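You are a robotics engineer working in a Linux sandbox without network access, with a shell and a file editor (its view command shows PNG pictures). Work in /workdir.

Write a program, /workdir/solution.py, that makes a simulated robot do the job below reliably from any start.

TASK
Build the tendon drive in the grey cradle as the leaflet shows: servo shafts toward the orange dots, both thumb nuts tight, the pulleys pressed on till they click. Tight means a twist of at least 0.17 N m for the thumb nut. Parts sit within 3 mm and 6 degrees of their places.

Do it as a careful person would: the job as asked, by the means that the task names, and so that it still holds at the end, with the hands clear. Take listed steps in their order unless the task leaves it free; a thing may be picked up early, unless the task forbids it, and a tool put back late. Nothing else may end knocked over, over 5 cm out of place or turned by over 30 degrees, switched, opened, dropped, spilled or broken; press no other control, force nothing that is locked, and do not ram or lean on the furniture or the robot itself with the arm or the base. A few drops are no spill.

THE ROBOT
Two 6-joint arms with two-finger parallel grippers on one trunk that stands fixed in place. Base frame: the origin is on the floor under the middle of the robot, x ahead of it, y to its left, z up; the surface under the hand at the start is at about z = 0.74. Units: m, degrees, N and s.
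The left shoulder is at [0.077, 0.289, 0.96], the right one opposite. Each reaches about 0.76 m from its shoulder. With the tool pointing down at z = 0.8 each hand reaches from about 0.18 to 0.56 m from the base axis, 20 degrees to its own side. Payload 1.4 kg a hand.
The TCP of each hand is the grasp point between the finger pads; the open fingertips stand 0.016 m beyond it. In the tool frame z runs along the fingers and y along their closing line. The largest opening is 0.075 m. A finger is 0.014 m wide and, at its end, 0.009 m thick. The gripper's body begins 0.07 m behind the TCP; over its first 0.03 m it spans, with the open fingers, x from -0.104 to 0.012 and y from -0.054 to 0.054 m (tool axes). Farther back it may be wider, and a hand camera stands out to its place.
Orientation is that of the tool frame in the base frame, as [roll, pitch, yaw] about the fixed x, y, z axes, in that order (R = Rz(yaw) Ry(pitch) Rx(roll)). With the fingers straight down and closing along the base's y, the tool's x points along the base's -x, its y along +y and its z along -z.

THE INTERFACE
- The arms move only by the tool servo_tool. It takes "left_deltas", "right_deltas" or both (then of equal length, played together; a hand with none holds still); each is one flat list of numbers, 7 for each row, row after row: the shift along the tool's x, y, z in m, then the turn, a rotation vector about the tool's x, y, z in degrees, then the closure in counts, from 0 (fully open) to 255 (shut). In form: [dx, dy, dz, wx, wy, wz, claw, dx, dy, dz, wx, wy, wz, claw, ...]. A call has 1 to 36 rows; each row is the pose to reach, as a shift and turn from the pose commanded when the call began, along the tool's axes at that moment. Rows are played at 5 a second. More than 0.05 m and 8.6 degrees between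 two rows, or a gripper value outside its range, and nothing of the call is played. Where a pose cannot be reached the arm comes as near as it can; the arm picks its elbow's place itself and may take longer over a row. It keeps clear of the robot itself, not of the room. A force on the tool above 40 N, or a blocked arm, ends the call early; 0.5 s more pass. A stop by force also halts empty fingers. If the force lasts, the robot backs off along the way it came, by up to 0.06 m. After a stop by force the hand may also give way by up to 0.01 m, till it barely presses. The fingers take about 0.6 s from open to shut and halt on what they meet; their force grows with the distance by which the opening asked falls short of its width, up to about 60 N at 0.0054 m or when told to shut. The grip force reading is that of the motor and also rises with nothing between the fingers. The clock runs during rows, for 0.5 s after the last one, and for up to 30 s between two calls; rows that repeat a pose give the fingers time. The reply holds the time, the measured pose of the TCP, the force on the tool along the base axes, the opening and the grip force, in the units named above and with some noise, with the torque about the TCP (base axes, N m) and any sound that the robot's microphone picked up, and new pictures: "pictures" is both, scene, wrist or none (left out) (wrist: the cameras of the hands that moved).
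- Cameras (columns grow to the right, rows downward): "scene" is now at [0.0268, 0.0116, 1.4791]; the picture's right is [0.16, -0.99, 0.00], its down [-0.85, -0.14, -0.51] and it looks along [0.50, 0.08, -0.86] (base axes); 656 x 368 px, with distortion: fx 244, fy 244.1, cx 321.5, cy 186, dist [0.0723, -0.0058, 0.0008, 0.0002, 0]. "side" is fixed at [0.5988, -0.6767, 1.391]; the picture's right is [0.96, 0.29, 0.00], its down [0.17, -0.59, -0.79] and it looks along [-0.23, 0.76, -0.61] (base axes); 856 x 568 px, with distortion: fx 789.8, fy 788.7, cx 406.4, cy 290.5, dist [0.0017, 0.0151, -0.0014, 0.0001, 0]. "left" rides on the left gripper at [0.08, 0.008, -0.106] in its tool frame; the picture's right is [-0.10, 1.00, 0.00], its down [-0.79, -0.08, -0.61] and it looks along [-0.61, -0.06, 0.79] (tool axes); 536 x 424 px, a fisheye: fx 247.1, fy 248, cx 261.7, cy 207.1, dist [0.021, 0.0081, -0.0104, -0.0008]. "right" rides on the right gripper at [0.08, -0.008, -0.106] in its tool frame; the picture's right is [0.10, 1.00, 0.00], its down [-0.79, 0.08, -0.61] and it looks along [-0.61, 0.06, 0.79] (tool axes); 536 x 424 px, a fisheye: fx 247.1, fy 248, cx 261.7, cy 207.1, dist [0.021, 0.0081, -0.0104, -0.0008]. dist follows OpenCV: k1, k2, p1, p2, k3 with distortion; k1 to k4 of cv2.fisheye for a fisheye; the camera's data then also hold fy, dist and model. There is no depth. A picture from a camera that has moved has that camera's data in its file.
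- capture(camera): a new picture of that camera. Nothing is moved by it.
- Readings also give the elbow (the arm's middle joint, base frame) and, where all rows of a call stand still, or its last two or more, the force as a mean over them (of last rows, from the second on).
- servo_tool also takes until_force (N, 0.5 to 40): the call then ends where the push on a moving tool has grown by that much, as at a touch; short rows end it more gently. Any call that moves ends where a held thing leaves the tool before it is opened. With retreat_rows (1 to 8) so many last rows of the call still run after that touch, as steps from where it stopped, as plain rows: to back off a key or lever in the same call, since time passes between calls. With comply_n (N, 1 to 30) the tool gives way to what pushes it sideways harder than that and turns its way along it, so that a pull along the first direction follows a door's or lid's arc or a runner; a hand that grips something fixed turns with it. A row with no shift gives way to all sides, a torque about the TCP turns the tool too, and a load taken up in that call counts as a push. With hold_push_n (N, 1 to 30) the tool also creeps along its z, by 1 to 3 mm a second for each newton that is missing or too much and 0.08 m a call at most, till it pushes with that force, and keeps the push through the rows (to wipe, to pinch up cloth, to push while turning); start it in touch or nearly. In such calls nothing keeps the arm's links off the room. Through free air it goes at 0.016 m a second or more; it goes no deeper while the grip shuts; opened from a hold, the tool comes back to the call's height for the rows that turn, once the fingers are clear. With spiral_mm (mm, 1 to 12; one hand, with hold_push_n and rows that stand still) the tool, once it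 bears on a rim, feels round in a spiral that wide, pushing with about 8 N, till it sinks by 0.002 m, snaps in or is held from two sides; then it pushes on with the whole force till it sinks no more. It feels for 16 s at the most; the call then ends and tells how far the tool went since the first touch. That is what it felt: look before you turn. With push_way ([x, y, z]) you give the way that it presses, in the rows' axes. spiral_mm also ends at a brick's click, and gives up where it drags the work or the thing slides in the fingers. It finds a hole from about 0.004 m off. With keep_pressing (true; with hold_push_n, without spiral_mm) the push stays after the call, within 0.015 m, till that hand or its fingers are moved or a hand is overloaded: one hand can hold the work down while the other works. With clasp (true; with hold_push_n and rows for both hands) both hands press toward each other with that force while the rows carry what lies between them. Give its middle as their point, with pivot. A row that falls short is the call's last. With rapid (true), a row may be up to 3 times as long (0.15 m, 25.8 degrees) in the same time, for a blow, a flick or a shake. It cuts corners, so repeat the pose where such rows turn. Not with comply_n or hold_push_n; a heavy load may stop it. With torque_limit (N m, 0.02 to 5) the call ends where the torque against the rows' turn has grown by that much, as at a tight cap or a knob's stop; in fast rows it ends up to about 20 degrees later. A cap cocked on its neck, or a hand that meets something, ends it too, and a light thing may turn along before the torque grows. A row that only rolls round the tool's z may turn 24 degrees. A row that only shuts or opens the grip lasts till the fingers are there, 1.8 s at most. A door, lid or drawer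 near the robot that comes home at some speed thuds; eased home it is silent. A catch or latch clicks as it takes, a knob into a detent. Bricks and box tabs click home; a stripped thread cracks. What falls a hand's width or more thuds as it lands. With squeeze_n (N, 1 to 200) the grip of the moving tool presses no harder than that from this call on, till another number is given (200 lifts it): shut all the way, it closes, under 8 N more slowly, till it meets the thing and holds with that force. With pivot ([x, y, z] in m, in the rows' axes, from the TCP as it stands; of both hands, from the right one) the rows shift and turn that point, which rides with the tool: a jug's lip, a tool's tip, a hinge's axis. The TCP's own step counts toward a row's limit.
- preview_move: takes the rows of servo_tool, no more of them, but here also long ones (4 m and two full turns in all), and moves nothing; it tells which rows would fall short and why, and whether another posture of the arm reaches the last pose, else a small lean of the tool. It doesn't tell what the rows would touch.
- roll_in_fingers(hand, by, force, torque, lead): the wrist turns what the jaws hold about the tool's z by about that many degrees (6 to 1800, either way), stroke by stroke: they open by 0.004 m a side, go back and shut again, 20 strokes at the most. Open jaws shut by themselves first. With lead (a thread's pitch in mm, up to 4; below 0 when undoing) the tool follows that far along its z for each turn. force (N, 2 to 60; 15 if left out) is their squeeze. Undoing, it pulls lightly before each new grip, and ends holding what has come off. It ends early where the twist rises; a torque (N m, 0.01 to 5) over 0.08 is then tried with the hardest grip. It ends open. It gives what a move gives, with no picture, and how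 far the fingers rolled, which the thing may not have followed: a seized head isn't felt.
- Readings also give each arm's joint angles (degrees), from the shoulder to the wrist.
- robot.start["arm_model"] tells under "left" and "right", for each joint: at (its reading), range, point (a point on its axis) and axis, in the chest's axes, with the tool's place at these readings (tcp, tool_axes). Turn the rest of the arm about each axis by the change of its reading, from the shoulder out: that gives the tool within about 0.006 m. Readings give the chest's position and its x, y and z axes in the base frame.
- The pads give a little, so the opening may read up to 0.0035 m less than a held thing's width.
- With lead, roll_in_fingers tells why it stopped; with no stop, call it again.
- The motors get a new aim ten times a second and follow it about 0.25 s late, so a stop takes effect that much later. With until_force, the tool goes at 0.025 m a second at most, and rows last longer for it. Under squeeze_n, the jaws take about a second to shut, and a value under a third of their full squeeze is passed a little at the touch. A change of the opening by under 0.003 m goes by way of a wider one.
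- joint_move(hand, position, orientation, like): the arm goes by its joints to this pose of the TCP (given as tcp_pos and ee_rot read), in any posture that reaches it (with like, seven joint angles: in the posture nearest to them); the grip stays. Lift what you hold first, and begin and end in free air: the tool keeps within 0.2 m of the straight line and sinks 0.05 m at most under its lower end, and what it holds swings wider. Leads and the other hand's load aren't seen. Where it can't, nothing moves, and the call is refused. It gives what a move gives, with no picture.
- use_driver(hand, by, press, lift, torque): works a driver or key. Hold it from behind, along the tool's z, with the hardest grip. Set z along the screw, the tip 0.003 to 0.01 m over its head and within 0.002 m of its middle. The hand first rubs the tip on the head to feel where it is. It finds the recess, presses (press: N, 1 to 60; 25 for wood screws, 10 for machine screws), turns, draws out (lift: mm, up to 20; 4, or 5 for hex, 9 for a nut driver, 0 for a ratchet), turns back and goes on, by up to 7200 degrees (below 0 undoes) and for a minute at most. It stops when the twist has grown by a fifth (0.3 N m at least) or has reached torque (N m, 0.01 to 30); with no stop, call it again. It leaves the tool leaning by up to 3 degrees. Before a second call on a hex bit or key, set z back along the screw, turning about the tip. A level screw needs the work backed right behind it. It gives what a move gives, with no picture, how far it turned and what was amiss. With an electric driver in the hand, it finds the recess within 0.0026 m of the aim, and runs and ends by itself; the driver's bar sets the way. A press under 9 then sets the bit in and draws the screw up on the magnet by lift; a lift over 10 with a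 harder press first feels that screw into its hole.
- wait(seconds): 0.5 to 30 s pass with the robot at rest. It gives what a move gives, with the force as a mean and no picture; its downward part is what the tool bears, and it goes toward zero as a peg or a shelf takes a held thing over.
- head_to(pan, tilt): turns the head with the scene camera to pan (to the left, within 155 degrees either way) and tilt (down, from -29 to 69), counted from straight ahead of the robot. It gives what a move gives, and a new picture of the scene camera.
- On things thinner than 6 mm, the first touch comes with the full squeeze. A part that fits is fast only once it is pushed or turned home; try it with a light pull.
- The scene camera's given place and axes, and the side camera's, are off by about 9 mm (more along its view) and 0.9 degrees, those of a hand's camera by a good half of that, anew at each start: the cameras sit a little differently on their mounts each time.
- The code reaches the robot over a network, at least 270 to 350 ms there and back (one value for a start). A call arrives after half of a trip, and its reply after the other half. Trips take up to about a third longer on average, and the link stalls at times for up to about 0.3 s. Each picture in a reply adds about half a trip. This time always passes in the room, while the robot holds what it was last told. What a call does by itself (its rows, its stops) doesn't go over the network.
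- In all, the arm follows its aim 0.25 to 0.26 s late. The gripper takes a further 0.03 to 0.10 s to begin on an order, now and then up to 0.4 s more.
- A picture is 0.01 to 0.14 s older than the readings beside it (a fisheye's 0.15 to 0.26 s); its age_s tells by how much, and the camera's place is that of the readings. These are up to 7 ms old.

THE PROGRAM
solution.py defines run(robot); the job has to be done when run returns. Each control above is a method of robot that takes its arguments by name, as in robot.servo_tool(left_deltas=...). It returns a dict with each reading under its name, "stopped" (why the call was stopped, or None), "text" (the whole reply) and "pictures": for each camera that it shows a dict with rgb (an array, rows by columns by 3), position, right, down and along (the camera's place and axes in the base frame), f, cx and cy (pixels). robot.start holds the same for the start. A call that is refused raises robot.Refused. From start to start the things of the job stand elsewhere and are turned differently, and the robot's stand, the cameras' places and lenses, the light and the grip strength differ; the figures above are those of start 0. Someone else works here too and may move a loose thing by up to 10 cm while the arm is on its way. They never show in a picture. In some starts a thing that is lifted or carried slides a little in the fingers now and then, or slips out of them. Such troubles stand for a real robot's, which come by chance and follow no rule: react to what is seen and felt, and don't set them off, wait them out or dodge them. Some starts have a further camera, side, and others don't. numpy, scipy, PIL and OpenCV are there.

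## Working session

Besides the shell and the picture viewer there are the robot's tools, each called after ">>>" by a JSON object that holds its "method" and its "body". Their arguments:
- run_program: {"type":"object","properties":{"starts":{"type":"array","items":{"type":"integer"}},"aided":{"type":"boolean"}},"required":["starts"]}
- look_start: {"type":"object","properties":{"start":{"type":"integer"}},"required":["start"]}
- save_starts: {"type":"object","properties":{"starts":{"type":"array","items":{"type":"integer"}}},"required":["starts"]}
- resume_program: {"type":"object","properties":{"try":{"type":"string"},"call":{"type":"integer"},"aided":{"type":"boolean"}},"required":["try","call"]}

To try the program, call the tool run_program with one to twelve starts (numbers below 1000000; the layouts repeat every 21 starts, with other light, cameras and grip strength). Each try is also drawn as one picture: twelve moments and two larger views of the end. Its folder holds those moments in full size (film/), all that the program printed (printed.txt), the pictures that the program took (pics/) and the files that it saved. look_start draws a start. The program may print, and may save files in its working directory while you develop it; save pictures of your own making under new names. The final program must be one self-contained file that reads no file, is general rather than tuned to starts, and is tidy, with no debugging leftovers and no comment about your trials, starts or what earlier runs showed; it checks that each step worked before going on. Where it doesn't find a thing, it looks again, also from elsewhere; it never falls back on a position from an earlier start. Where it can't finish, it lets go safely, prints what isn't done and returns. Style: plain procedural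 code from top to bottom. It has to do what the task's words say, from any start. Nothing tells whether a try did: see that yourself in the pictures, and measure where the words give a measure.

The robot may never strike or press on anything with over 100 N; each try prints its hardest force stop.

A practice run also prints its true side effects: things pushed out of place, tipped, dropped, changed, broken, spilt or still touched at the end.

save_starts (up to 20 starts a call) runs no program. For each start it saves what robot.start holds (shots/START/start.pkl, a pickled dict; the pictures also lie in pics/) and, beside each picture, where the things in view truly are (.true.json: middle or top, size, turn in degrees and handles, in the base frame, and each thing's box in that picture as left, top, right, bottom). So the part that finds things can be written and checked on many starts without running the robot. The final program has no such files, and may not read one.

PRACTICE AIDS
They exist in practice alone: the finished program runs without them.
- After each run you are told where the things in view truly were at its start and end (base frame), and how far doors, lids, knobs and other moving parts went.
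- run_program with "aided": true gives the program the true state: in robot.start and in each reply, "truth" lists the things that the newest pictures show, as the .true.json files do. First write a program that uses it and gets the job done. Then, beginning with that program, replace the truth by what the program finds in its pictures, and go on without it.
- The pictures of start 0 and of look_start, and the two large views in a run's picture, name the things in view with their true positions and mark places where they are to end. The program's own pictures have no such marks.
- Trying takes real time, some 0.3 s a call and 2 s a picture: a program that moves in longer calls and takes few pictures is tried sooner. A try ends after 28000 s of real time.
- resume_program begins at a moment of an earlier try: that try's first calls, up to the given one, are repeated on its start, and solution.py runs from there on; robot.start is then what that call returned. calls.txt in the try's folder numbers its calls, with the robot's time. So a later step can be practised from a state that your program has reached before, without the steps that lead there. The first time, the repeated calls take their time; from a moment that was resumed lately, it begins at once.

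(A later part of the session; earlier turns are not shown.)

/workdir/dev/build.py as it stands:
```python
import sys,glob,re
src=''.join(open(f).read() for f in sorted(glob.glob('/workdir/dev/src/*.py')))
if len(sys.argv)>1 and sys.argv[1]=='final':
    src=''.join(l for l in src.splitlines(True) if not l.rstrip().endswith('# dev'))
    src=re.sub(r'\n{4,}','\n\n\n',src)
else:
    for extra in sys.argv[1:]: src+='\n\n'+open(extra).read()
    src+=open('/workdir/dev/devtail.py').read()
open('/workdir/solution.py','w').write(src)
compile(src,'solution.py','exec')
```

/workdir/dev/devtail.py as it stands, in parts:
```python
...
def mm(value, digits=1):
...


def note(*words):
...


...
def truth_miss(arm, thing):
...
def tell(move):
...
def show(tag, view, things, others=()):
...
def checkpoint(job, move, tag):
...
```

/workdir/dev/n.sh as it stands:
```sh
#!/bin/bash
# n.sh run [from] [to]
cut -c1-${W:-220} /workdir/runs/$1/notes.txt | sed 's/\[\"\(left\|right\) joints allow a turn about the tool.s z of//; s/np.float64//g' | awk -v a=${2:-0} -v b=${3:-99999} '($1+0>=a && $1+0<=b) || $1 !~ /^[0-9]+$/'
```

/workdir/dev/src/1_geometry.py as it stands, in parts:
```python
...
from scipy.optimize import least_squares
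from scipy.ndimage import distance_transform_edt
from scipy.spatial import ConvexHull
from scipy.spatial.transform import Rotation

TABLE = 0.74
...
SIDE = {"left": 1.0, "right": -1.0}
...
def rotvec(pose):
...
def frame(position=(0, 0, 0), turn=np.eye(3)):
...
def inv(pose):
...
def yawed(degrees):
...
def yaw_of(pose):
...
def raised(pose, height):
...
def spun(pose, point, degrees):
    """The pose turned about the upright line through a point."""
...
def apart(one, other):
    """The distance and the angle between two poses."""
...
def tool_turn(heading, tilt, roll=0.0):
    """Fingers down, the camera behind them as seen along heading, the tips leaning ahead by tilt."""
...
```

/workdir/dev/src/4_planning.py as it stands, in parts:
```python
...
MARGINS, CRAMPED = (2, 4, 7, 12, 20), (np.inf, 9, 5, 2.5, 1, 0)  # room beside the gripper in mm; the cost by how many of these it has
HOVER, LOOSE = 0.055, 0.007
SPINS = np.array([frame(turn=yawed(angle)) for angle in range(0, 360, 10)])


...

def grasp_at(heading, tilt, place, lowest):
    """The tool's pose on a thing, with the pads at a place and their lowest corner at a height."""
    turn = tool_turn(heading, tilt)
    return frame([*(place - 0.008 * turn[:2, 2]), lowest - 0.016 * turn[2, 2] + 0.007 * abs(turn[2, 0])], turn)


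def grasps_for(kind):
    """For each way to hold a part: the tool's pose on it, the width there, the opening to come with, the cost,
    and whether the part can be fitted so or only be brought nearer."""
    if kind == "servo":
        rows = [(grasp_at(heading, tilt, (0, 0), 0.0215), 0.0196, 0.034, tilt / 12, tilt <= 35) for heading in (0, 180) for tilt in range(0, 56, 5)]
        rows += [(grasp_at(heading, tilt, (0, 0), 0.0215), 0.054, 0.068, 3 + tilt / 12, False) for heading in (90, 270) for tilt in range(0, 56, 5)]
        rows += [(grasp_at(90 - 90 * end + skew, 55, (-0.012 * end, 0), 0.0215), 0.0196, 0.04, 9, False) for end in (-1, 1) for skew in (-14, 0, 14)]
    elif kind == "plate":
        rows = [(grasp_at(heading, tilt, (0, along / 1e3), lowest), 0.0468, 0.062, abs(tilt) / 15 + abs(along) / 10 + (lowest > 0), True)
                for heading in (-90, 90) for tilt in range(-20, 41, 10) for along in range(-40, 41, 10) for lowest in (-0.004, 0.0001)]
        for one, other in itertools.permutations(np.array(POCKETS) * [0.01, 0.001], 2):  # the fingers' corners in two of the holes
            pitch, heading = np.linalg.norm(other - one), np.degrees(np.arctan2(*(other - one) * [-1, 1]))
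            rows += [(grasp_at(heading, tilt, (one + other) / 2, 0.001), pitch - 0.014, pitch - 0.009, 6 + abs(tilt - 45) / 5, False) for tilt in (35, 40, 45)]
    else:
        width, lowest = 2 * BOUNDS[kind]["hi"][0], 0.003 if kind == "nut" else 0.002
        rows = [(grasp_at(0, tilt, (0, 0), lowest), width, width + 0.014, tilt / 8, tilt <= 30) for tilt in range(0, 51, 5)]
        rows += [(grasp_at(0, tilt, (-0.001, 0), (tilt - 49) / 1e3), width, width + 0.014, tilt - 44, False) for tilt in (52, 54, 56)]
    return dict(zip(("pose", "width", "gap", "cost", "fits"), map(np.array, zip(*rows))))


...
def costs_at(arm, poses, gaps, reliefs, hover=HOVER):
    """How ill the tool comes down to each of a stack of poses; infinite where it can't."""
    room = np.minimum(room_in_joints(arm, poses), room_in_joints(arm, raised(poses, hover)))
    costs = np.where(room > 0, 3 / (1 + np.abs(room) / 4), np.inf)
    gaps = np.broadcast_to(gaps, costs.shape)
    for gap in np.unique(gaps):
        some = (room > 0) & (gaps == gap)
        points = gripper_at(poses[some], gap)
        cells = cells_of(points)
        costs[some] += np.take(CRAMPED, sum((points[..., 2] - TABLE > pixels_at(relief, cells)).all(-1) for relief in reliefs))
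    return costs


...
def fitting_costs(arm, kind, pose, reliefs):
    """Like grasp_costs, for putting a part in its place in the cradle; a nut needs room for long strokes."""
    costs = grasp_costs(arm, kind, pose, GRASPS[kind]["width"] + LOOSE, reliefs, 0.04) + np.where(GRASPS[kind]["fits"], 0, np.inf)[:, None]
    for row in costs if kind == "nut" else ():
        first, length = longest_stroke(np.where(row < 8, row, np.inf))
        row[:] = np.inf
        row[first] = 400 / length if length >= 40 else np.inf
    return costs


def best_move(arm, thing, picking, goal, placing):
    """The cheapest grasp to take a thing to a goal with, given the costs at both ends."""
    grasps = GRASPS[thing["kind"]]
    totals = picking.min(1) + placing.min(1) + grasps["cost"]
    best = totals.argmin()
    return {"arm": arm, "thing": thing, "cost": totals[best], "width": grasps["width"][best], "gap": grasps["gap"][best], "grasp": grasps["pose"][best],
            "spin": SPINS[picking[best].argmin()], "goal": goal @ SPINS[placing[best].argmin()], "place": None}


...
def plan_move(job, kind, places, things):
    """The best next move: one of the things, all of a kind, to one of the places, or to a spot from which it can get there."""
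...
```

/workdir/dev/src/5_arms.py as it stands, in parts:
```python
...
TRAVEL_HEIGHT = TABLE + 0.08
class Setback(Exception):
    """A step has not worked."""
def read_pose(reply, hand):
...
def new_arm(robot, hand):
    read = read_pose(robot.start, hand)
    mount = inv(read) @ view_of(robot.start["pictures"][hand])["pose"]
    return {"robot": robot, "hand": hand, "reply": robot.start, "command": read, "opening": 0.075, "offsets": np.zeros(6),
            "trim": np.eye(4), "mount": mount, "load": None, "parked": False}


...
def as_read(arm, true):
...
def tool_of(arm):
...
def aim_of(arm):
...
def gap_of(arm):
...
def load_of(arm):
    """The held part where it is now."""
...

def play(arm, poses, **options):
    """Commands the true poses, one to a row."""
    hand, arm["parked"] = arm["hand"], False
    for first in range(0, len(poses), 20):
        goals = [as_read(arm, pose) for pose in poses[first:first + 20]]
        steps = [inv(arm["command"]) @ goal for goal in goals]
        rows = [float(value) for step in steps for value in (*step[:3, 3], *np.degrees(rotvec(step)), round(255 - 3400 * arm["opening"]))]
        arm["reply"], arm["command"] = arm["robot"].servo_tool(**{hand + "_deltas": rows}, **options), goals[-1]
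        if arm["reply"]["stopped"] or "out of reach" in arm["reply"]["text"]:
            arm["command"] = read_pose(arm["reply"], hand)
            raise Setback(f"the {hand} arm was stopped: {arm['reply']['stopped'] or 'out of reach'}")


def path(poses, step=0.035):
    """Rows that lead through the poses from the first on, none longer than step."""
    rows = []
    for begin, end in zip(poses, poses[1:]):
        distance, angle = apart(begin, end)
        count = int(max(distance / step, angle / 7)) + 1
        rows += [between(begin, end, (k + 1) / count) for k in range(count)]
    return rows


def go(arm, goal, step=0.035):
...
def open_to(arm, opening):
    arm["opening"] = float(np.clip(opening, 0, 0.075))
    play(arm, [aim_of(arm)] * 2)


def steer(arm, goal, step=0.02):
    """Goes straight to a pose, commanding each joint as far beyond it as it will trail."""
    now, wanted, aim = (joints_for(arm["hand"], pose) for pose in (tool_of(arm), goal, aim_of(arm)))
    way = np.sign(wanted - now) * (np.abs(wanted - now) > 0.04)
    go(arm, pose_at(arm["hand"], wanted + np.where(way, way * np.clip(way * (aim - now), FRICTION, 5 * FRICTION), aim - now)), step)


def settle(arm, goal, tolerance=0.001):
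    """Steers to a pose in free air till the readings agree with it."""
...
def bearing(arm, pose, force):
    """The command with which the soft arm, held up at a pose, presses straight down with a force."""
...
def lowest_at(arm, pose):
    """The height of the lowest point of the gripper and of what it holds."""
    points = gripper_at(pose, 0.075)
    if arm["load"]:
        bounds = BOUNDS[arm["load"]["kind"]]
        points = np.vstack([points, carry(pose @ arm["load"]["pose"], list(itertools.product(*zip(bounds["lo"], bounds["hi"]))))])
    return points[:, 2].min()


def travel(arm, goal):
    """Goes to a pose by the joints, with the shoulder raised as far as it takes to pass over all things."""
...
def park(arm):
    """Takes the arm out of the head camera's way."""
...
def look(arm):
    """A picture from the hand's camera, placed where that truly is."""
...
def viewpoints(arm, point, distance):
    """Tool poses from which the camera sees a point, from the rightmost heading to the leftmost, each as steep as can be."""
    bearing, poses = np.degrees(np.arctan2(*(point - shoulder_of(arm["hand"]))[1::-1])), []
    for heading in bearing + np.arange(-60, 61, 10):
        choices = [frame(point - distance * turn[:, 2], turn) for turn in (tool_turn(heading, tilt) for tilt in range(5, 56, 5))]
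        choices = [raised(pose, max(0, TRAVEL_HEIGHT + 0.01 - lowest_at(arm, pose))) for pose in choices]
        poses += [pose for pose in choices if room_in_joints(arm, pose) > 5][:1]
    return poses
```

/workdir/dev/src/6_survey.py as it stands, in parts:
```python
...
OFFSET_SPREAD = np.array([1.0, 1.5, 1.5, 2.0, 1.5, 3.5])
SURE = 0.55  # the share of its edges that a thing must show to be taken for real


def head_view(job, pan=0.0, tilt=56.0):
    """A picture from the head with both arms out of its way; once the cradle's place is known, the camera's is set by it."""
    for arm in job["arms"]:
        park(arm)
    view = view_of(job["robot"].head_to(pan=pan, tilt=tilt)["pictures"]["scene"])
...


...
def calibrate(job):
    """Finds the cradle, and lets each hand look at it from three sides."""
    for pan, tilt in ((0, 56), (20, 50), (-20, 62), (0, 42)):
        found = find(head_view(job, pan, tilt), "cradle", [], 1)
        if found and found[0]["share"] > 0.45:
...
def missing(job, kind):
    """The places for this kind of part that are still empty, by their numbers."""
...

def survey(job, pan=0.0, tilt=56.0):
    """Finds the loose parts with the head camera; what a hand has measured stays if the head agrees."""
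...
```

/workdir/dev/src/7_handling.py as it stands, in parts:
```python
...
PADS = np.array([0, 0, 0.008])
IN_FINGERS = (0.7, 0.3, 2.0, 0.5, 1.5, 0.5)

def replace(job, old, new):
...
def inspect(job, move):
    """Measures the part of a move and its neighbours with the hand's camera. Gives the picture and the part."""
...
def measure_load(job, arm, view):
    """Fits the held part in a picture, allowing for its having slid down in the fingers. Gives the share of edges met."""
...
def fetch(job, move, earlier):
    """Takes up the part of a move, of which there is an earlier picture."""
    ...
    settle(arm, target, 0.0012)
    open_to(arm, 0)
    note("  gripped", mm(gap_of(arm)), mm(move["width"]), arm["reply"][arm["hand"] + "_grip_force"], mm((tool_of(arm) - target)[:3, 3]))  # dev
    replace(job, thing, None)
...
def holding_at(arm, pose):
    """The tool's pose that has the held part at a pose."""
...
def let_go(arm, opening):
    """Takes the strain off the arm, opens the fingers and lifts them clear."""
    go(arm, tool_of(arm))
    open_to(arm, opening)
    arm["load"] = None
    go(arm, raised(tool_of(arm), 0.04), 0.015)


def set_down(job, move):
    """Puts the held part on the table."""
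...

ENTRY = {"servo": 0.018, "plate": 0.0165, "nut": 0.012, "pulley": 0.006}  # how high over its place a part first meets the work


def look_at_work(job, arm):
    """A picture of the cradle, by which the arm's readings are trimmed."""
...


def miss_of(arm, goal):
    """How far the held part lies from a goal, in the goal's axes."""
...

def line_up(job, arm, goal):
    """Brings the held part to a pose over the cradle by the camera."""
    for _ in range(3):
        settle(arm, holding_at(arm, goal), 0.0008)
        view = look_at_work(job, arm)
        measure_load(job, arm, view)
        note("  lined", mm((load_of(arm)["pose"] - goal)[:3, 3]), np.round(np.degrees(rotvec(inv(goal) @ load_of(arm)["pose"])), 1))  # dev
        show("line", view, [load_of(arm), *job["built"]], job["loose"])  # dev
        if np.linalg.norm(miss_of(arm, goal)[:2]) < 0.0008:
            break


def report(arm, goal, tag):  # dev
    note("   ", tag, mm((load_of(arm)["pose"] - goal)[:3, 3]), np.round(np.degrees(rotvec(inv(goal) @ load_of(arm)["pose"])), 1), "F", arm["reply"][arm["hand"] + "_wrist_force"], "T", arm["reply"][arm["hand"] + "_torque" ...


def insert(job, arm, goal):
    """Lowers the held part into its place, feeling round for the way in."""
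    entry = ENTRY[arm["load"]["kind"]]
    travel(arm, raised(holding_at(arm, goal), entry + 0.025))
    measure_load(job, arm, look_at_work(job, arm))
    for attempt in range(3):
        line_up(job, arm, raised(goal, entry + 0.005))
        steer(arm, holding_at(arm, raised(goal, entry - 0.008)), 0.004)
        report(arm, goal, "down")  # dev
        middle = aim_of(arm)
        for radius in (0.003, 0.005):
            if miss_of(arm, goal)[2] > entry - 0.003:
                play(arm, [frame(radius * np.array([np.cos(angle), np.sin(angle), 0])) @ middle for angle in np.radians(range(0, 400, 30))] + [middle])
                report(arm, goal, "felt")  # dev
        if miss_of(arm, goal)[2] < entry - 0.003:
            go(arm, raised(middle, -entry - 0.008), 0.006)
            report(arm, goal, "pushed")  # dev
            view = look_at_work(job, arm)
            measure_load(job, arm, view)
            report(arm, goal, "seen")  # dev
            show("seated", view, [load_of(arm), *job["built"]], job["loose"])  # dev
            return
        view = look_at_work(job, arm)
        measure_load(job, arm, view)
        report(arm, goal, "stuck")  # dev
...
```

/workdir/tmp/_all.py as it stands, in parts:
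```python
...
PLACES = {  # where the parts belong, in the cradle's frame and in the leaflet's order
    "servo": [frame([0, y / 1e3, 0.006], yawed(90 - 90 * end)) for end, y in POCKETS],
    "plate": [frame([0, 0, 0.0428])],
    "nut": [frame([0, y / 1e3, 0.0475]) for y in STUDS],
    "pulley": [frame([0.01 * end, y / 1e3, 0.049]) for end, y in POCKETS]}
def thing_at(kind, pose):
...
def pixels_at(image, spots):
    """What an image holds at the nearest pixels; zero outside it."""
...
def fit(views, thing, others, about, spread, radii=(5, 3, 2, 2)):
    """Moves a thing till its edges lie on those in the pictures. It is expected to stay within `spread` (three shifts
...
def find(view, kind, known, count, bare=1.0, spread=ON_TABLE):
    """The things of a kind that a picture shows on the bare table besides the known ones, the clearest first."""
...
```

```bash
cd /workdir; python3 - <<'E'
import re
def sub(path, old, new, count=1):
    s=open(path).read()
    assert old in s, (path, old[:60])
    open(path,'w').write(s.replace(old,new,count))
sub('dev/src/1_geometry.py','from scipy.ndimage import distance_transform_edt\nfrom scipy.spatial import ConvexHull\n','')
P='dev/src/4_planning.py'
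sub(P,'''def grasp_at(heading, tilt, place, lowest):
    """The tool's pose on a thing, with the pads at a place and their lowest corner at a height."""
    turn = tool_turn(heading, tilt)
''','''def grasp_at(heading, tilt, place, lowest, roll=0.0):
    """The tool's pose on a thing, with the pads at a place and their lowest corner at a height."""
    turn = tool_turn(heading, tilt, roll)
''')
s=open(P).read()
a=s.index('    elif kind == "plate":');b=s.index('    else:\n        width, lowest')
s=s[:a]+'''    elif kind == "plate":
        rows = [(grasp_at(heading, tilt, (0, along / 1e3), lowest, roll), 0.0468, 0.06, tilt ** 2 / 500 + abs(along) / 10 + abs(roll) / 2 + (lowest > 0), True)
                for heading in (-90, 90) for tilt in range(-20, 51, 10) for along in range(-40, 41, 10)
                for lowest, roll in ((-0.004, 0), (0.0001, 0), (-0.005, 4), (-0.005, -4), (-0.0055, 8), (-0.0055, -8), (-0.006, 12), (-0.006, -12))]
'''+s[b:]
s=s.replace('''HOVER, LOOSE = 0.055, 0.007
''','''HOVER, LOOSE = 0.055, 0.007
STAND_FRONT, STAND_TOP = 0.185, 0.885  # the robot's own stand
''')
s=s.replace('''        costs[some] += np.take(CRAMPED, sum((points[..., 2] - TABLE > pixels_at(relief, cells)).all(-1) for relief in reliefs))
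''','''        heights = np.where((points[..., 0] < STAND_FRONT) & (points[..., 2] < STAND_TOP), 0, points[..., 2] - TABLE)
        costs[some] += np.take(CRAMPED, sum((heights > pixels_at(relief, cells)).all(-1) for relief in reliefs))
''')
s=s.replace('''"goal": goal @ SPINS[placing[best].argmin()], "place": None}''','''"goal": goal @ SPINS[placing[best].argmin()], "place": None, "ease": placing[best].min()}''')
s=s.replace("row[first] = 400 / length if length >= 40 else np.inf","row[first] = STROKE_COST / length if length >= 40 else np.inf")
s=s.replace("SPINS = np.array","STROKE_COST = 600  # for a nut, this over the length of its strokes\nSPINS = np.array")
open(P,'w').write(s)

A='dev/src/5_arms.py'
s=open(A).read()
a=s.index('def play(');b=s.index('def path(')
s=s[:a]+'''def play(arm, poses, **options):
    """Commands the true poses, one to a row. Tells whether a limit on the twist ended it; any other stop is a setback."""
    hand, arm["parked"], count = arm["hand"], False, 7 if options.get("rapid") else 20
    for first in range(0, len(poses), count):
        goals = [as_read(arm, pose) for pose in poses[first:first + count]]
        steps = [inv(arm["command"]) @ goal for goal in goals]
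        rows = [float(value) for step in steps for value in (*step[:3, 3], *np.degrees(rotvec(step)), round(255 - 3400 * arm["opening"]))]
        reply = arm["robot"].servo_tool(**{hand + "_deltas": rows}, **options)
        arm.update(reply=reply, command=goals[-1], clicked=arm["clicked"] or "snap" in reply["text"])
        if reply["stopped"] or "out of reach" in reply["text"]:
            arm["command"] = read_pose(reply, hand)
            if "the torque grew" in reply["text"]:
                return True
            raise Setback(f"the {hand} arm did not get there: {reply['stopped'] or 'out of reach'}")
    return False


'''+s[b:]
s=s.replace('"load": None, "parked": False}','"load": None, "parked": False, "clicked": False}')
s=s.replace('''def steer(''','''def grip(arm, force):
    arm["opening"] = 0.0
    play(arm, [aim_of(arm)] * 2, squeeze_n=force)


def steer(''')
s=s.replace('''    arm["opening"] = float(np.clip(opening, 0, 0.075))
''','''    arm["opening"] = opening
''')
s=s.replace('''    """The height of the lowest point of the gripper and of what it holds."""''','''    """The height of the lowest point of the gripper and of what it holds; over the robot's stand, points count as lower."""''')
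s=s.replace("    return points[:, 2].min()\n","    return (points[:, 2] - (points[:, 0] < STAND_FRONT) * (STAND_TOP - TRAVEL_HEIGHT)).min()\n")
s=s.replace("    bearing, poses = np.degrees(","    outward, poses = np.degrees(").replace("for heading in bearing +","for heading in outward +")
open(A,'w').write(s)

H='dev/src/7_handling.py'
s=open(H).read()
s=s.replace("    open_to(arm, 0)\n","    grip(arm, CARRYING_GRIP)\n")
s=s.replace("IN_FINGERS = (","CARRYING_GRIP = 32\nIN_FINGERS = (")
a=s.index('ENTRY = {');b=s.index('def look_at_work')
s=s[:a]+'''ENTRY = {"servo": 0.018, "plate": 0.0165, "nut": 0.0118, "pulley": 0.0055}  # how high over its place a part first meets the work
HOME = {"servo": 0.009, "plate": 0.0045, "nut": 0.009, "pulley": 0.0}  # under what height it is home, and the force that takes it there
PRESS = {"servo": 4, "plate": 5, "nut": 3, "pulley": 14}


'''+s[b:]
a=s.index('def line_up')
s=s[:a]+'''def line_up(job, arm, goal):
    """Brings the held part to a pose over the cradle by the camera."""
    for _ in range(3):
        settle(arm, holding_at(arm, goal))
        view = look_at_work(job, arm)
        measure_load(job, arm, view)
        report(arm, goal, "lined")  # dev
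        show("line", view, [load_of(arm), *job["built"]], job["loose"])  # dev
        if np.linalg.norm(miss_of(arm, goal)[:2]) < 0.0014:
            break


def report(arm, goal, tag):  # dev
    note("   ", tag, mm((load_of(arm)["pose"] - goal)[:3, 3]), np.round(np.degrees(rotvec(inv(goal) @ load_of(arm)["pose"])), 1), "F", arm["reply"][arm["hand"] + "_wrist_force"], "click" * arm["clicked"])  # dev


def feel_in(arm, goal):
    """Sets the held part on the work and circles ever wider till it sinks in. Gives the height at which it landed."""
    entry = ENTRY[arm["load"]["kind"]]
    steer(arm, holding_at(arm, raised(goal, entry - 0.003)), 0.002)
    middle = bearing(arm, holding_at(arm, raised(goal, entry)), 3.5)
    go(arm, middle, 0.003)
    report(arm, goal, "landed")  # dev
    landed = miss_of(arm, goal)[2]
    for turn in range(10 if landed < entry + 0.003 else 0):
        if miss_of(arm, goal)[2] < max(entry, landed) - 0.002 or arm["clicked"]:
            break
        play(arm, [frame((0.004 + 0.0012 * (turn + k / 12)) * yawed(30 * k)[0]) @ middle for k in range(12)])
        report(arm, goal, "circled")  # dev
    return landed


def insert(job, arm, goal):
    """Lowers the held part into its place and presses it home."""
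    kind, load = arm["load"]["kind"], arm["load"]
    travel(arm, raised(holding_at(arm, goal), ENTRY[kind] + 0.025))
    measure_load(job, arm, look_at_work(job, arm))
    for _ in range(4):
        line_up(job, arm, raised(goal, ENTRY[kind] + 0.006))
        arm["clicked"] = False
        landed = feel_in(arm, goal)
        if miss_of(arm, goal)[2] < max(ENTRY[kind], landed) - 0.002:
            go(arm, bearing(arm, holding_at(arm, goal), PRESS[kind]), 0.004)
            report(arm, goal, "pressed")  # dev
            if miss_of(arm, goal)[2] < HOME[kind] or arm["clicked"] and kind == "pulley":
                return
        if landed > ENTRY[kind] - 0.002:  # it stood on the work, which tells how low it sits in the fingers
            tool = tool_of(arm)
            sunk = (tool @ (load["pose"] - load["taken"]))[2, 3] + ENTRY[kind] - landed
            load["taken"] = load["pose"] = inv(tool) @ raised(tool @ load["taken"], sunk)
        view = look(arm)  # dev
        show("stuck", view, [load_of(arm), *job["built"]], job["loose"])  # dev
        go(arm, tool_of(arm))
        go(arm, holding_at(arm, raised(goal, ENTRY[kind] + 0.01)), 0.005)
    raise Setback(f"the {kind} does not go in")


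def turn_gently(arm, begin, axis, degrees, limit):
    """Turns the held nut clockwise in small steps till the twist reads more than a limit. Gives the readings."""
    twists = []
    for angle in range(6, degrees + 1, 6):
        play(arm, [spun(begin, axis, -angle)] * 3)
        twists.append(arm["reply"][arm["hand"] + "_torque"][2])
        if twists[-1] > limit:
            break
    note("    twists", twists)  # dev
    return twists


def screw_down(arm, move):
    """Runs the nut down its stud stroke by stroke with a light grip, and tightens it with a hard one."""
    axis, stroke = move["goal"][:3, 3], min(round(STROKE_COST / move["ease"]), 210)
    begin = raised(move["goal"] @ move["grasp"], 0.003)
    angles = np.linspace(0, -stroke, int(stroke / 22) + 2)
    free = np.median(turn_gently(arm, bearing(arm, holding_at(arm, raised(move["goal"], 0.0057)), 2), axis, 30, np.inf))
    turned, seated, arm["load"] = 30, False, None
    for _ in range(4000 // stroke + 6):
        open_to(arm, move["width"] + 0.01)
        play(arm, [spun(begin, axis, angle) for angle in angles[angles > -turned][::-1]], rapid=True)
        steer(arm, begin)
        grip(arm, 50 if seated else 25)
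        if abs(gap_of(arm) - move["width"]) > 0.004:
            raise Setback("the nut is no longer on its stud")
        if seated:
            twists = turn_gently(arm, aim_of(arm), axis, min(stroke, 66), free + 0.3)
            if twists[-1] > free + 0.22:
                return
            turned, seated = 6 * len(twists), False
        else:
            seated = play(arm, [spun(begin, axis, angle) for angle in angles[1:]], rapid=True, torque_limit=0.15)
            turned = (yaw_of(begin[:, 1:]) - yaw_of(tool_of(arm)[:, 1:]) + 20) % 360 - 19
            note("    stroke", stroke, round(turned), seated, arm["reply"][arm["hand"] + "_torque"][2], mm(gap_of(arm)), mm((tool_of(arm) - spun(begin, axis, -turned))[:3, 3]))  # dev
    raise Setback("the nut does not come tight")


def in_place(job, arm, thing):
    """Whether the hand's camera sees a part in its place in the cradle."""
    view = look_at_work(job, arm)
    seen = fit([view], thing, job["built"] + job["loose"], thing["pose"], (3, 3, 3, 2, 2, 3), (6, 4, 3, 2))
    note("  check", round(seen["share"], 2), mm((seen["pose"] - thing["pose"])[:3, 3]), np.round(np.degrees(rotvec(inv(thing["pose"]) @ seen["pose"])), 1), truth_miss(arm, thing))  # dev
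    show("check", view, [seen], job["built"])  # dev
    return seen["share"] > 0.35 and apart(seen["pose"], thing["pose"])[0] < 0.003
'''
s=s.replace('''    go(arm, tool_of(arm))
    open_to(arm, opening)
    arm["load"] = None
''','''    if arm["load"]:
        go(arm, tool_of(arm))
    open_to(arm, opening)
    arm["load"] = None
''')
open(H,'w').write(s)
E
cat > dev/src/8_run.py <<'E'


# ---------------------------------------------------------------- the job

def move_next(job, kind):
    """Takes one part of a kind to its place, or nearer to it."""
    for gaze in GAZES:
        survey(job, *gaze)
        things = [thing for thing in job["loose"] if thing["kind"] == kind]
        if things:
            break
    else:
        raise Setback(f"no {kind} was found")
    move = plan_move(job, kind, missing(job, kind), things)
    for _ in range(2):
        tell(move)  # dev
        arm = move["arm"]
        view, thing = inspect(job, move)
        move = plan_move(job, kind, missing(job, kind), [thing])
        if move["arm"] is arm:
            break
    tell(move)  # dev
    if np.isinf(move["cost"]):
        raise Setback(f"the {kind} is out of the hands' reach")
    arm = move["arm"]
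    fetch(job, move, view)
    if move["place"] is None:
        set_down(job, move)
        return
    checkpoint(job, move, "held")  # dev
    insert(job, arm, move["goal"])
    if kind == "nut":
        screw_down(arm, move)
    let_go(arm, move["width"] + LOOSE)
    placed = dict(thing_at(kind, move["goal"]), place=move["place"])
    in_place(job, arm, placed)
    job["built"].append(placed)


def recover(job):
    """Frees the hands after a setback."""
    for arm in job["arms"]:
        if not arm["parked"]:
            view = look(arm)  # dev
            show("setback", view, [], [])  # dev
            let_go(arm, 0.06)


def run(robot):
    job = {"robot": robot, "arms": [new_arm(robot, hand) for hand in SIDE], "built": [], "loose": []}
    calibrate(job)
    build(job)


def build(job):
    for kind in PLACES:
        for _ in range(2 * len(PLACES[kind]) + 2):
            if missing(job, kind):
                checkpoint(job, None, kind)  # dev
                try:
                    move_next(job, kind)
                except Setback as setback:
                    print(setback)
                    note("SETBACK", setback)  # dev
                    recover(job)
        if missing(job, kind):
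            print("not done:", kind)
            break
    for arm in job["arms"]:
        park(arm)
    checkpoint(job, None, "end")  # dev
E
python3 - <<'E'
p='/workdir/dev/src/6_survey.py';s=open(p).read()
s=s.replace("SURE = 0.55","GAZES = ((0, 56), (20, 50), (-20, 62), (0, 42))  # the head's pan and tilt\nSURE = 0.55")
s=s.replace("for pan, tilt in ((0, 56), (20, 50), (-20, 62), (0, 42)):\n        found = find(head_view(job, pan, tilt)","for gaze in GAZES:\n        found = find(head_view(job, *gaze)")
s=s.replace("def head_view(job, pan=0.0, tilt=56.0)","def head_view(job, pan, tilt)").replace("def survey(job, pan=0.0, tilt=56.0)","def survey(job, pan, tilt)")
open(p,'w').write(s)
E
python3 dev/build.py && timeout 550 python3 tmp/t21.py
```

```text
0 | se L5(1) L-0(6) L20(7) | pl FAIL | nu R-0(3) R25(8) | pu R-0(3) R20(5) R*40(12) L10(3) 20s
1 | se L5(1) L20(8) R*-0(13) L10(7) | pl L50/20(11) | nu R10(4) L30(7) | pu R20(4) R25(5) R30(7) 5s
2 | se R5(1) L-0(6) L*15(13) R-0(6) | pl L50/20(11) | nu R15(6) L*35(12) L-0(3) | pu R-0(2) L-0(2) R15(4) 15s
3 | se L15(2) R5(8) L*-0(13) L10(7) | pl R30/-20(7) | nu R*40(12) L5(3) R*52(15) R5(3) | pu R-0(2) L15(4) R*45(13) L10(3) 28s
4 | se L5(1) L-0(8) R*-0(13) L10(7) | pl FAIL | nu L-0(3) R*40(13) R10(4) | pu R20(4) R25(5) R*52(12) L-0(2) 25s
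5 | se L5(1) L*5(13) R-0(6) L*-0(13) L-0(6) | pl L40/20(8) | nu R-0(3) L5(5) | pu L-0(2) R-0(2) R20(4) 6s
6 | se L-0(1) L-0(6) L*-0(12) L-0(6) | pl L10/20(5) | nu L-0(3) R25(7) | pu L-0(2) L-0(2) L25(5) 5s
7 | se R5(1) L30(8) L*-0(12) R-0(6) | pl L10/20(6) | nu R20(6) R*45(12) L-0(3) | pu R-0(2) R-0(2) R20(4) 15s
8 | se L25(3) L20(7) L30(8) | pl FAIL | nu L15(6) L*54(18) R15(6) | pu L20(4) R20(4) R30(6) 13s
9 | se L5(2) L10(3) L*40(14) L5(6) | pl FAIL | nu R10(4) L30(7) | pu L5(3) R20(4) L*52(14) L10(3) 15s
10 | se L-0(1) L-0(6) L-0(6) | pl L10/20(6) | nu L-0(3) L-0(4) | pu L-0(2) L10(4) L20(4) 4s
11 | se L-0(1) L35(10) FAIL | pl L-10/30(12) | nu L-0(3) L15(6) | pu L-0(1) L-0(2) L20(4) 4s
12 | se R15(2) R5(7) L*35(15) L5(7) | pl L50/30(15) | nu R5(4) L20(6) | pu R-0(2) L-0(2) R10(3) 11s
13 | se L-0(1) L-0(6) R*50(14) L-0(6) | pl L10/20(5) | nu R-0(3) L-0(3) | pu R-0(2) L-0(2) L10(3) 5s
14 | se R15(2) L*-0(13) L5(7) L*-0(14) R10(7) | pl L50/20(15) | nu L5(4) R25(6) | pu R-0(2) R-0(3) R20(4) 9s
15 | se L-0(1) L-0(6) L-0(6) | pl L50/20(10) | nu L-0(3) L15(5) | pu R-0(2) L-0(2) R-0(2) 4s
16 | se L15(2) L10(7) L*35e(17) L20(7) | pl R40/-20(16) | nu R5(4) R*52(14) L5(3) | pu R-0(2) L-0(2) R10(3) 12s
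17 | se L-0(1) L*-0(12) L-0(6) L*40(14) L-0(6) | pl R50/-20(10) | nu R5(4) L20(6) | pu L-0(2) R-0(3) R30(5) 4s
18 | se L-0(1) L-0(6) L-0(6) | pl L10/20(5) | nu L-0(3) R-0(3) | pu R-0(2) R25(5) R*45(11) L-0(2) 11s
19 | se L-0(1) L-0(7) L*-0(12) L-0(6) | pl R10/-20(6) | nu L-0(3) L-0(3) | pu L-0(2) R-0(2) L10(3) 5s
20 | se L-0(1) L*-0(12) L-0(6) L*15e(14) L-0(6) | pl L30/20(7) | nu R5(4) R*25(11) L-0(3) | pu L-0(2) L-0(2) L-0(2) 15s
```

>>> {"method": "run_program", "body": {"starts": [10,13,15,5], "aided": true}}

```text
start 10: the program ran to its end; ended at 370 s after 143 calls; force stops 0; side effects: none; picture: runs/019_start10/film.png
truly, at the start (base frame, m): servo middle [0.46, 0.329, 0.765], turned -139.0 degrees; servo middle [0.357, 0.152, 0.765], turned -27.0 degrees; servo middle [0.309, 0.193, 0.765], turned 177.0 degrees; clamp plate middle [0.548, 0.145, 0.756], turned -105.0 degrees; thumb nut middle [0.502, -0.007, 0.746], turned 112.0 degrees; thumb nut middle [0.385, -0.078, 0.746], turned -138.0 degrees; tendon pulley middle [0.406, -0.135, 0.747], turned 80.0 degrees; tendon pulley middle [0.374, 0.245, 0.747], turned -167.0 degrees; tendon pulley middle [0.342, 0.032, 0.747], turned 4.0 degrees; plate rest middle [0.548, 0.145, 0.747], turned -105.0 degrees; folded orange t-shirt middle [0.466, -0.387, 0.792], turned -90.0 degrees; folded orange t-shirt middle [0.466, -0.392, 0.771], turned -89.0 degrees
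truly, at the end (base frame, m): servo middle [0.436, 0.371, 0.766], turned -165.0 degrees; servo middle [0.436, 0.188, 0.771], turned -90.0 degrees; servo middle [0.436, 0.15, 0.771], turned 90.0 degrees; clamp plate middle [0.548, 0.145, 0.756], turned -105.0 degrees; thumb nut middle [0.502, -0.007, 0.746], turned 112.0 degrees; thumb nut middle [0.385, -0.078, 0.746], turned -138.0 degrees; tendon pulley middle [0.406, -0.135, 0.747], turned 80.0 degrees; tendon pulley middle [0.374, 0.245, 0.747], turned -167.0 degrees; tendon pulley middle [0.342, 0.032, 0.747], turned 4.0 degrees; folded orange t-shirt middle [0.466, -0.387, 0.792], turned -90.0 degrees; folded orange t-shirt middle [0.466, -0.392, 0.771], turned -89.0 degrees; folded orange t-shirt middle [0.466, -0.387, 0.75], turned -91.0 degrees
the left arm did not get there: stopped in row 5 (left hand): the held thing left the tool; the commanded pose is now the measured one
the servo is not where it was
the servo is not where it was
no servo was found
the servo is not where it was
the servo is not where it was
not done: servo
calls 143 sim 370.0 real 307 cpu 95

start 13: the program ran to its end; ended at 838 s after 379 calls; force stops 0; side effects: none; picture: runs/019_start13/film.png
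truly, at the start (base frame, m): servo middle [0.572, 0.128, 0.765], turned 153.0 degrees; servo middle [0.492, 0.204, 0.765], turned -37.0 degrees; servo middle [0.29, 0.012, 0.765], turned 103.0 degrees; clamp plate middle [0.501, 0.052, 0.756], turned -88.0 degrees; thumb nut middle [0.286, -0.176, 0.746], turned -29.0 degrees; thumb nut middle [0.335, -0.148, 0.746], turned -166.0 degrees; tendon pulley middle [0.415, -0.208, 0.747], turned -69.0 degrees; tendon pulley middle [0.325, 0.179, 0.747], turned 150.0 degrees; tendon pulley middle [0.369, -0.099, 0.747], turned -3.0 degrees; plate rest middle [0.501, 0.052, 0.747], turned -88.0 degrees; folded orange t-shirt middle [0.416, -0.487, 0.792], turned -90.0 degrees; folded orange t-shirt middle [0.416, -0.492, 0.771], turned -89.0 degrees; folded orange t-shirt middle [0.416, -0.487, 0.75], turned -91.0 degrees
truly, at the end (base frame, m): servo middle [0.386, 0.05, 0.771], turned 90.0 degrees; servo middle [0.386, 0.088, 0.771], turned -90.0 degrees; servo middle [0.386, 0.012, 0.771], turned -90.0 degrees; clamp plate middle [0.386, 0.05, 0.785], turned -90.0 degrees; thumb nut middle [0.385, 0.113, 0.801], turned -72.0 degrees; thumb nut middle [0.386, -0.035, 0.794], turned 130.0 degrees; tendon pulley middle [0.415, -0.208, 0.747], turned -69.0 degrees; tendon pulley middle [0.325, 0.179, 0.747], turned 150.0 degrees; tendon pulley middle [0.317, -0.094, 0.747], turned -1.0 degrees; folded orange t-shirt middle [0.416, -0.487, 0.792], turned -90.0 degrees; folded orange t-shirt middle [0.416, -0.492, 0.771], turned -89.0 degrees
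the nut is no longer on its stud
the nut is not where it was
the nut is not where it was
the nut is not where it was
the nut is not where it was
not done: nut
calls 379 sim 837.4 real 647 cpu 132

start 15: the program ran to its end; ended at 742 s after 350 calls; force stops 0; side effects: none; picture: runs/019_start15/film.png
truly, at the start (base frame, m): servo middle [0.333, 0.161, 0.765], turned -169.0 degrees; servo middle [0.508, 0.256, 0.765], turned 58.0 degrees; servo middle [0.35, 0.312, 0.765], turned -156.0 degrees; clamp plate middle [0.575, 0.0, 0.756], turned -89.0 degrees; thumb nut middle [0.52, 0.153, 0.746], turned -7.0 degrees; thumb nut middle [0.441, 0.197, 0.746], turned 149.0 degrees; tendon pulley middle [0.364, -0.111, 0.747], turned -64.0 degrees; tendon pulley middle [0.402, -0.252, 0.747], turned -78.0 degrees; tendon pulley middle [0.48, -0.119, 0.747], turned -133.0 degrees; plate rest middle [0.575, 0.0, 0.747], turned -89.0 degrees
truly, at the end (base frame, m): servo middle [0.436, 0.012, 0.771], turned -90.0 degrees; servo middle [0.436, 0.05, 0.771], turned 90.0 degrees; servo middle [0.436, 0.088, 0.771], turned -90.0 degrees; clamp plate middle [0.436, 0.051, 0.785], turned -90.0 degrees; thumb nut middle [0.445, -0.03, 0.8], turned 74.0 degrees; thumb nut middle [0.436, 0.135, 0.794], turned 29.0 degrees; tendon pulley middle [0.364, -0.111, 0.747], turned -64.0 degrees; tendon pulley middle [0.402, -0.252, 0.747], turned -78.0 degrees; tendon pulley middle [0.48, -0.119, 0.747], turned -133.0 degrees; plate rest middle [0.575, 0.0, 0.747], turned -89.0 degrees; leaflet middle [0.785, 0.149, 0.873], turned -93.0 degrees; folded orange t-shirt middle [0.466, -0.487, 0.792], turned -90.0 degrees
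the nut does not go in
over(job)
    ~~~~~~~^^^^^
  File "solution.py", line 1230, in recover
    let_go(arm, 0.06)
    ~~~~~~^^^^^^^^^^^
  File "solution.py", line 1043, in let_go
    go(arm, raised(tool_of(arm), 0.04), 0.015)
    ~~^^^^^^^^^^^^^^^^^^^^^^^^^^^^^^^^^^^^^^^^
  File "solution.py", line 745, in go
    play(arm, path([aim_of(arm), goal], step) + [goal])
    ~~~~^^^^^^^^^^^^^^^^^^^^^^^^^^^^^^^^^^^^^^^^^^^^^^^
  File "solution.py", line 730, in play
    raise Setback(f"the {hand} arm did not get there: {reply['stopped'] or 'out of reach'}")
<run_path>.Setback: the left arm did not get there: out of reach

calls 350 sim 741.4 real 571 cpu 70

start 5: the program ran to its end; ended at 1153 s after 562 calls; force stops 0; side effects: none; picture: runs/019_start5/film.png
truly, at the start (base frame, m): servo middle [0.457, 0.302, 0.765], turned 28.0 degrees; servo middle [0.536, 0.24, 0.765], turned 73.0 degrees; servo middle [0.496, 0.152, 0.765], turned 101.0 degrees; clamp plate middle [0.576, -0.049, 0.756], turned -57.0 degrees; thumb nut middle [0.362, -0.018, 0.746], turned 147.0 degrees; thumb nut middle [0.382, -0.171, 0.746], turned -100.0 degrees; tendon pulley middle [0.336, 0.093, 0.747], turned 36.0 degrees; tendon pulley middle [0.514, -0.185, 0.747], turned 33.0 degrees; tendon pulley middle [0.605, -0.221, 0.747], turned 69.0 degrees; plate rest middle [0.576, -0.049, 0.747], turned -57.0 degrees
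truly, at the end (base frame, m): servo middle [0.436, 0.0, 0.771], turned 90.0 degrees; servo middle [0.436, -0.038, 0.771], turned -90.0 degrees; servo middle [0.436, 0.038, 0.771], turned -90.0 degrees; clamp plate middle [0.436, 0.001, 0.785], turned -90.0 degrees; thumb nut middle [0.436, 0.085, 0.794], turned -146.0 degrees; thumb nut middle [0.436, -0.085, 0.794], turned -38.0 degrees; tendon pulley middle [0.426, 0.0, 0.796], turned -152.0 degrees; tendon pulley middle [0.446, -0.038, 0.796], turned 52.0 degrees; tendon pulley middle [0.446, 0.038, 0.796], turned 121.0 degrees
the fingers missed the pulley
calls 562 sim 1152.5 real 862 cpu 105
```

```bash
cd /workdir; dev/n.sh 019_start5 205 420 | grep -v settled | cut -c1-190 | head -120
```

```text
206 470s     work 0.87 [ 0.7 -0.2  0.6] [ 0.3  0.  -0.2]
206 470s     load [0.82, 0.84, 0.27] [-0.  -0.  -0.2] [-0.   1.7 -0. ] gap 23.1 ERR [0.8 0.2 1.7] true [  0.  -86.   83.5] tilt 2
211 477s     work 0.88 [-0.  -0.4 -0.1] [0.1 0.1 0.1]
211 477s     load [0.78, 0.81, 0.24] [-0.  -0.  -0.3] [-0.   1.9 -0. ] gap 23.1 ERR [ 0.2 -0.1  1.6] true [  1.  -84.   64.5] tilt 2
211 477s     lined [1.2 0.9 0.8] [-0.3  0.2  0.2] F [-0.4, -0.5, -1.1] 
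213 480s     work 0.88 [-0.3  0.6  0.1] [0.1 0.  0.1]
213 480s     load [0.77, 0.76, 0.25] [-0.  -0.  -0.3] [0.  1.8 0. ] gap 23.1 ERR [ 0.8 -0.9  1.5] true [ -1.  -84.   63.5] tilt 2
213 480s     lined [-0.2  0.1 -0.3] [-0.1 -0.2 -0.3] F [-0.4, -0.7, -0.5] 
215 485s     landed [-1.4 -1.1 12.9] [ 0.1 -0.2 -0.1] F [-7.2, -2.9, 3.5] 
216 489s     circled [-0.3 -1.  13. ] [ 0.9 -0.3 -0.3] F [-9.1, -4.3, 5.2] 
217 492s     circled [ 0.2 -0.1  7.4] [ 1.  -0.5 -0.3] F [-3.3, -2.0, 2.7] 
218 494s     pressed [0.3 0.5 7.4] [-0.2  0.1 -0. ] F [5.0, 3.5, 6.5] 
223 501s     twists [0.08, 0.03, 0.05, 0.06, 0.05]
229 511s     stroke 210 210 False 0.1 23.6 [-1.   1.3 -1.6]
236 524s     stroke 210 211 False 0.09 23.5 [-0.5  0.4 -1.4]
243 537s     stroke 210 210 False 0.1 23.3 [-1.   1.8 -2.2]
250 550s     stroke 210 211 False 0.13 23.7 [-0.5  0.4 -1.7]
257 563s     stroke 210 211 False 0.12 23.7 [-0.5  0.5 -1.5]
264 577s     stroke 210 210 False 0.11 23.5 [-0.5  0.6 -0. ]
271 590s     stroke 210 210 False 0.08 23.6 [-0.8  1.2 -0.9]
278 603s     stroke 210 210 False 0.07 23.5 [-0.5  0.2 -2.7]
285 617s     stroke 210 211 False 0.11 23.7 [-1.   0.4 -2.7]
292 630s     stroke 210 210 False 0.11 23.4 [-1.1  0.2 -2.6]
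299 643s     stroke 210 210 False 0.05 23.7 [-1.   1.9 -1.3]
305 653s     stroke 210 10 True -0.07 23.6 [0.3 0.5 3.1]
312 663s     twists [0.16, 0.27, 0.47]
315 667s     work 0.88 [0.1 0.4 0.2] [-0.1  0.1  0. ]
315 667s   check 0.92 [-0.2  0.1  0.1] [ 0.3  0.2 -0. ] ERR [-0. -0. -0.] true [  0.  -85.   47.5] tilt 0
315 667s CHECKPOINT nut
319 679s survey [('re', 586.0, -35.0, 0), ('pu', 529.0, -169.0, 0.75), ('pu', 621.0, -199.0, 0.71), ('pu', 341.0, 99.0, 0.66), ('nu', 369.0, -10.0, 0.94)]
319 679s MOVE nut [369. -10.] 0 left tilt 10 width 24.4 -> 1 [441.  96.] 82 cost 4.3
321 686s   inspect 0.89 [ 0.2 -0.1  0. ] 0
321 686s MOVE nut [369. -10.] 0 left tilt 10 width 24.4 -> 1 [441.  96.] 82 cost 4.3
323 691s   hover 0.89 [368.9  -9.9 740.4] [-0.  -0.   0.4] 0.0
326 696s   gripped 23.8 24.4 32.3 [-0.7 -0.8 -1.8]
328 699s     load [0.84, 0.04, 0.18] [ 0.1 -0.1  0.7] [ 0.  -0.2 -0. ] gap 23.8 ERR [-1.1 -1.3  1.8] true [-76.  -16.   46.5] tilt 1
328 699s CHECKPOINT held
331 707s     work 0.91 [-1.9 -1.9  0.4] [-0.  -0.  -0.1]
331 707s     load [0.66, 0.15, 0.3] [ 0.1 -0.   0.6] [-0.1  1.5  0. ] gap 23.8 ERR [-0.7 -1.   0.9] true [-3.  81.  81.5] tilt 0
336 715s     work 0.94 [0.3 0.5 0.4] [0.  0.1 0.1]
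336 715s     load [0.83, 0.05, 0.36] [0.1 0.  0.7] [-0.   2.2  0. ] gap 23.8 ERR [-0.9 -0.7  1. ] true [-1.  87.  65.5] tilt 2
336 715s     lined [-2.   1.2  1.2] [ 0.5  0.6 -0.1] F [0.9, -0.3, -0.7] 
341 722s     work 0.94 [ 0.6  0.6 -0.1] [0.  0.1 0.1]
341 722s     load [0.84, 0.05, 0.34] [ 0.1 -0.   0.7] [-0.  2.  0.] gap 23.8 ERR [-0.7 -0.6  1. ] true [-2.  87.  64.5] tilt 2
341 722s     lined [-2.8  1.3  0.2] [ 0.5 -0.2  0.2] F [1.8, -1.3, -0.9] 
343 725s     work 0.95 [-0.3  0.2  0.3] [-0.   0.1 -0.1]
343 725s     load [0.87, 0.34, 0.33] [0.1 0.  0.8] [-0.   2.1  0. ] gap 23.8 ERR [ 0.1 -1.1  1.5] true [ 0.  86.  64.5] tilt 2
343 725s     lined [ 0.1 -0.1  0.7] [0.2 0.1 0.1] F [-0.8, 0.6, -0.4] 
345 730s     landed [-1.7 -0.5  7.5] [ 0.4 -0.1 -0.2] F [-2.0, 1.2, 1.6] 
346 732s     pressed [-0.1 -1.2  7.1] [-0.2  0.1 -0.2] F [2.9, -1.5, 6.6] 
351 739s     twists [0.09, 0.06, 0.06, 0.01, 0.04]
357 750s     stroke 210 211 False 0.13 23.7 [-1.1  0.2 -2.4]
364 764s     stroke 210 211 False 0.07 24.0 [-1.3  0.8 -1.6]
371 778s     stroke 210 211 False 0.11 24.2 [ 0.2  0.3 -1.4]
378 791s     stroke 210 210 False 0.11 23.6 [ 0.7  0.3 -1.1]
385 805s     stroke 210 210 False 0.01 23.5 [-1.1  0.4 -2.1]
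392 819s     stroke 210 210 False 0.1 23.6 [-0.3  1.2 -2.7]
399 833s     stroke 210 211 False 0.11 23.6 [ 0.3  0.1 -0.1]
406 847s     stroke 210 211 False 0.09 23.4 [-0.8  0.5 -2.9]
413 860s     stroke 210 211 False 0.12 23.5 [-0.9  1.  -3.3]
420 875s     stroke 210 209 False 0.19 23.8 [-0.1 -0.4 -1.9]
```

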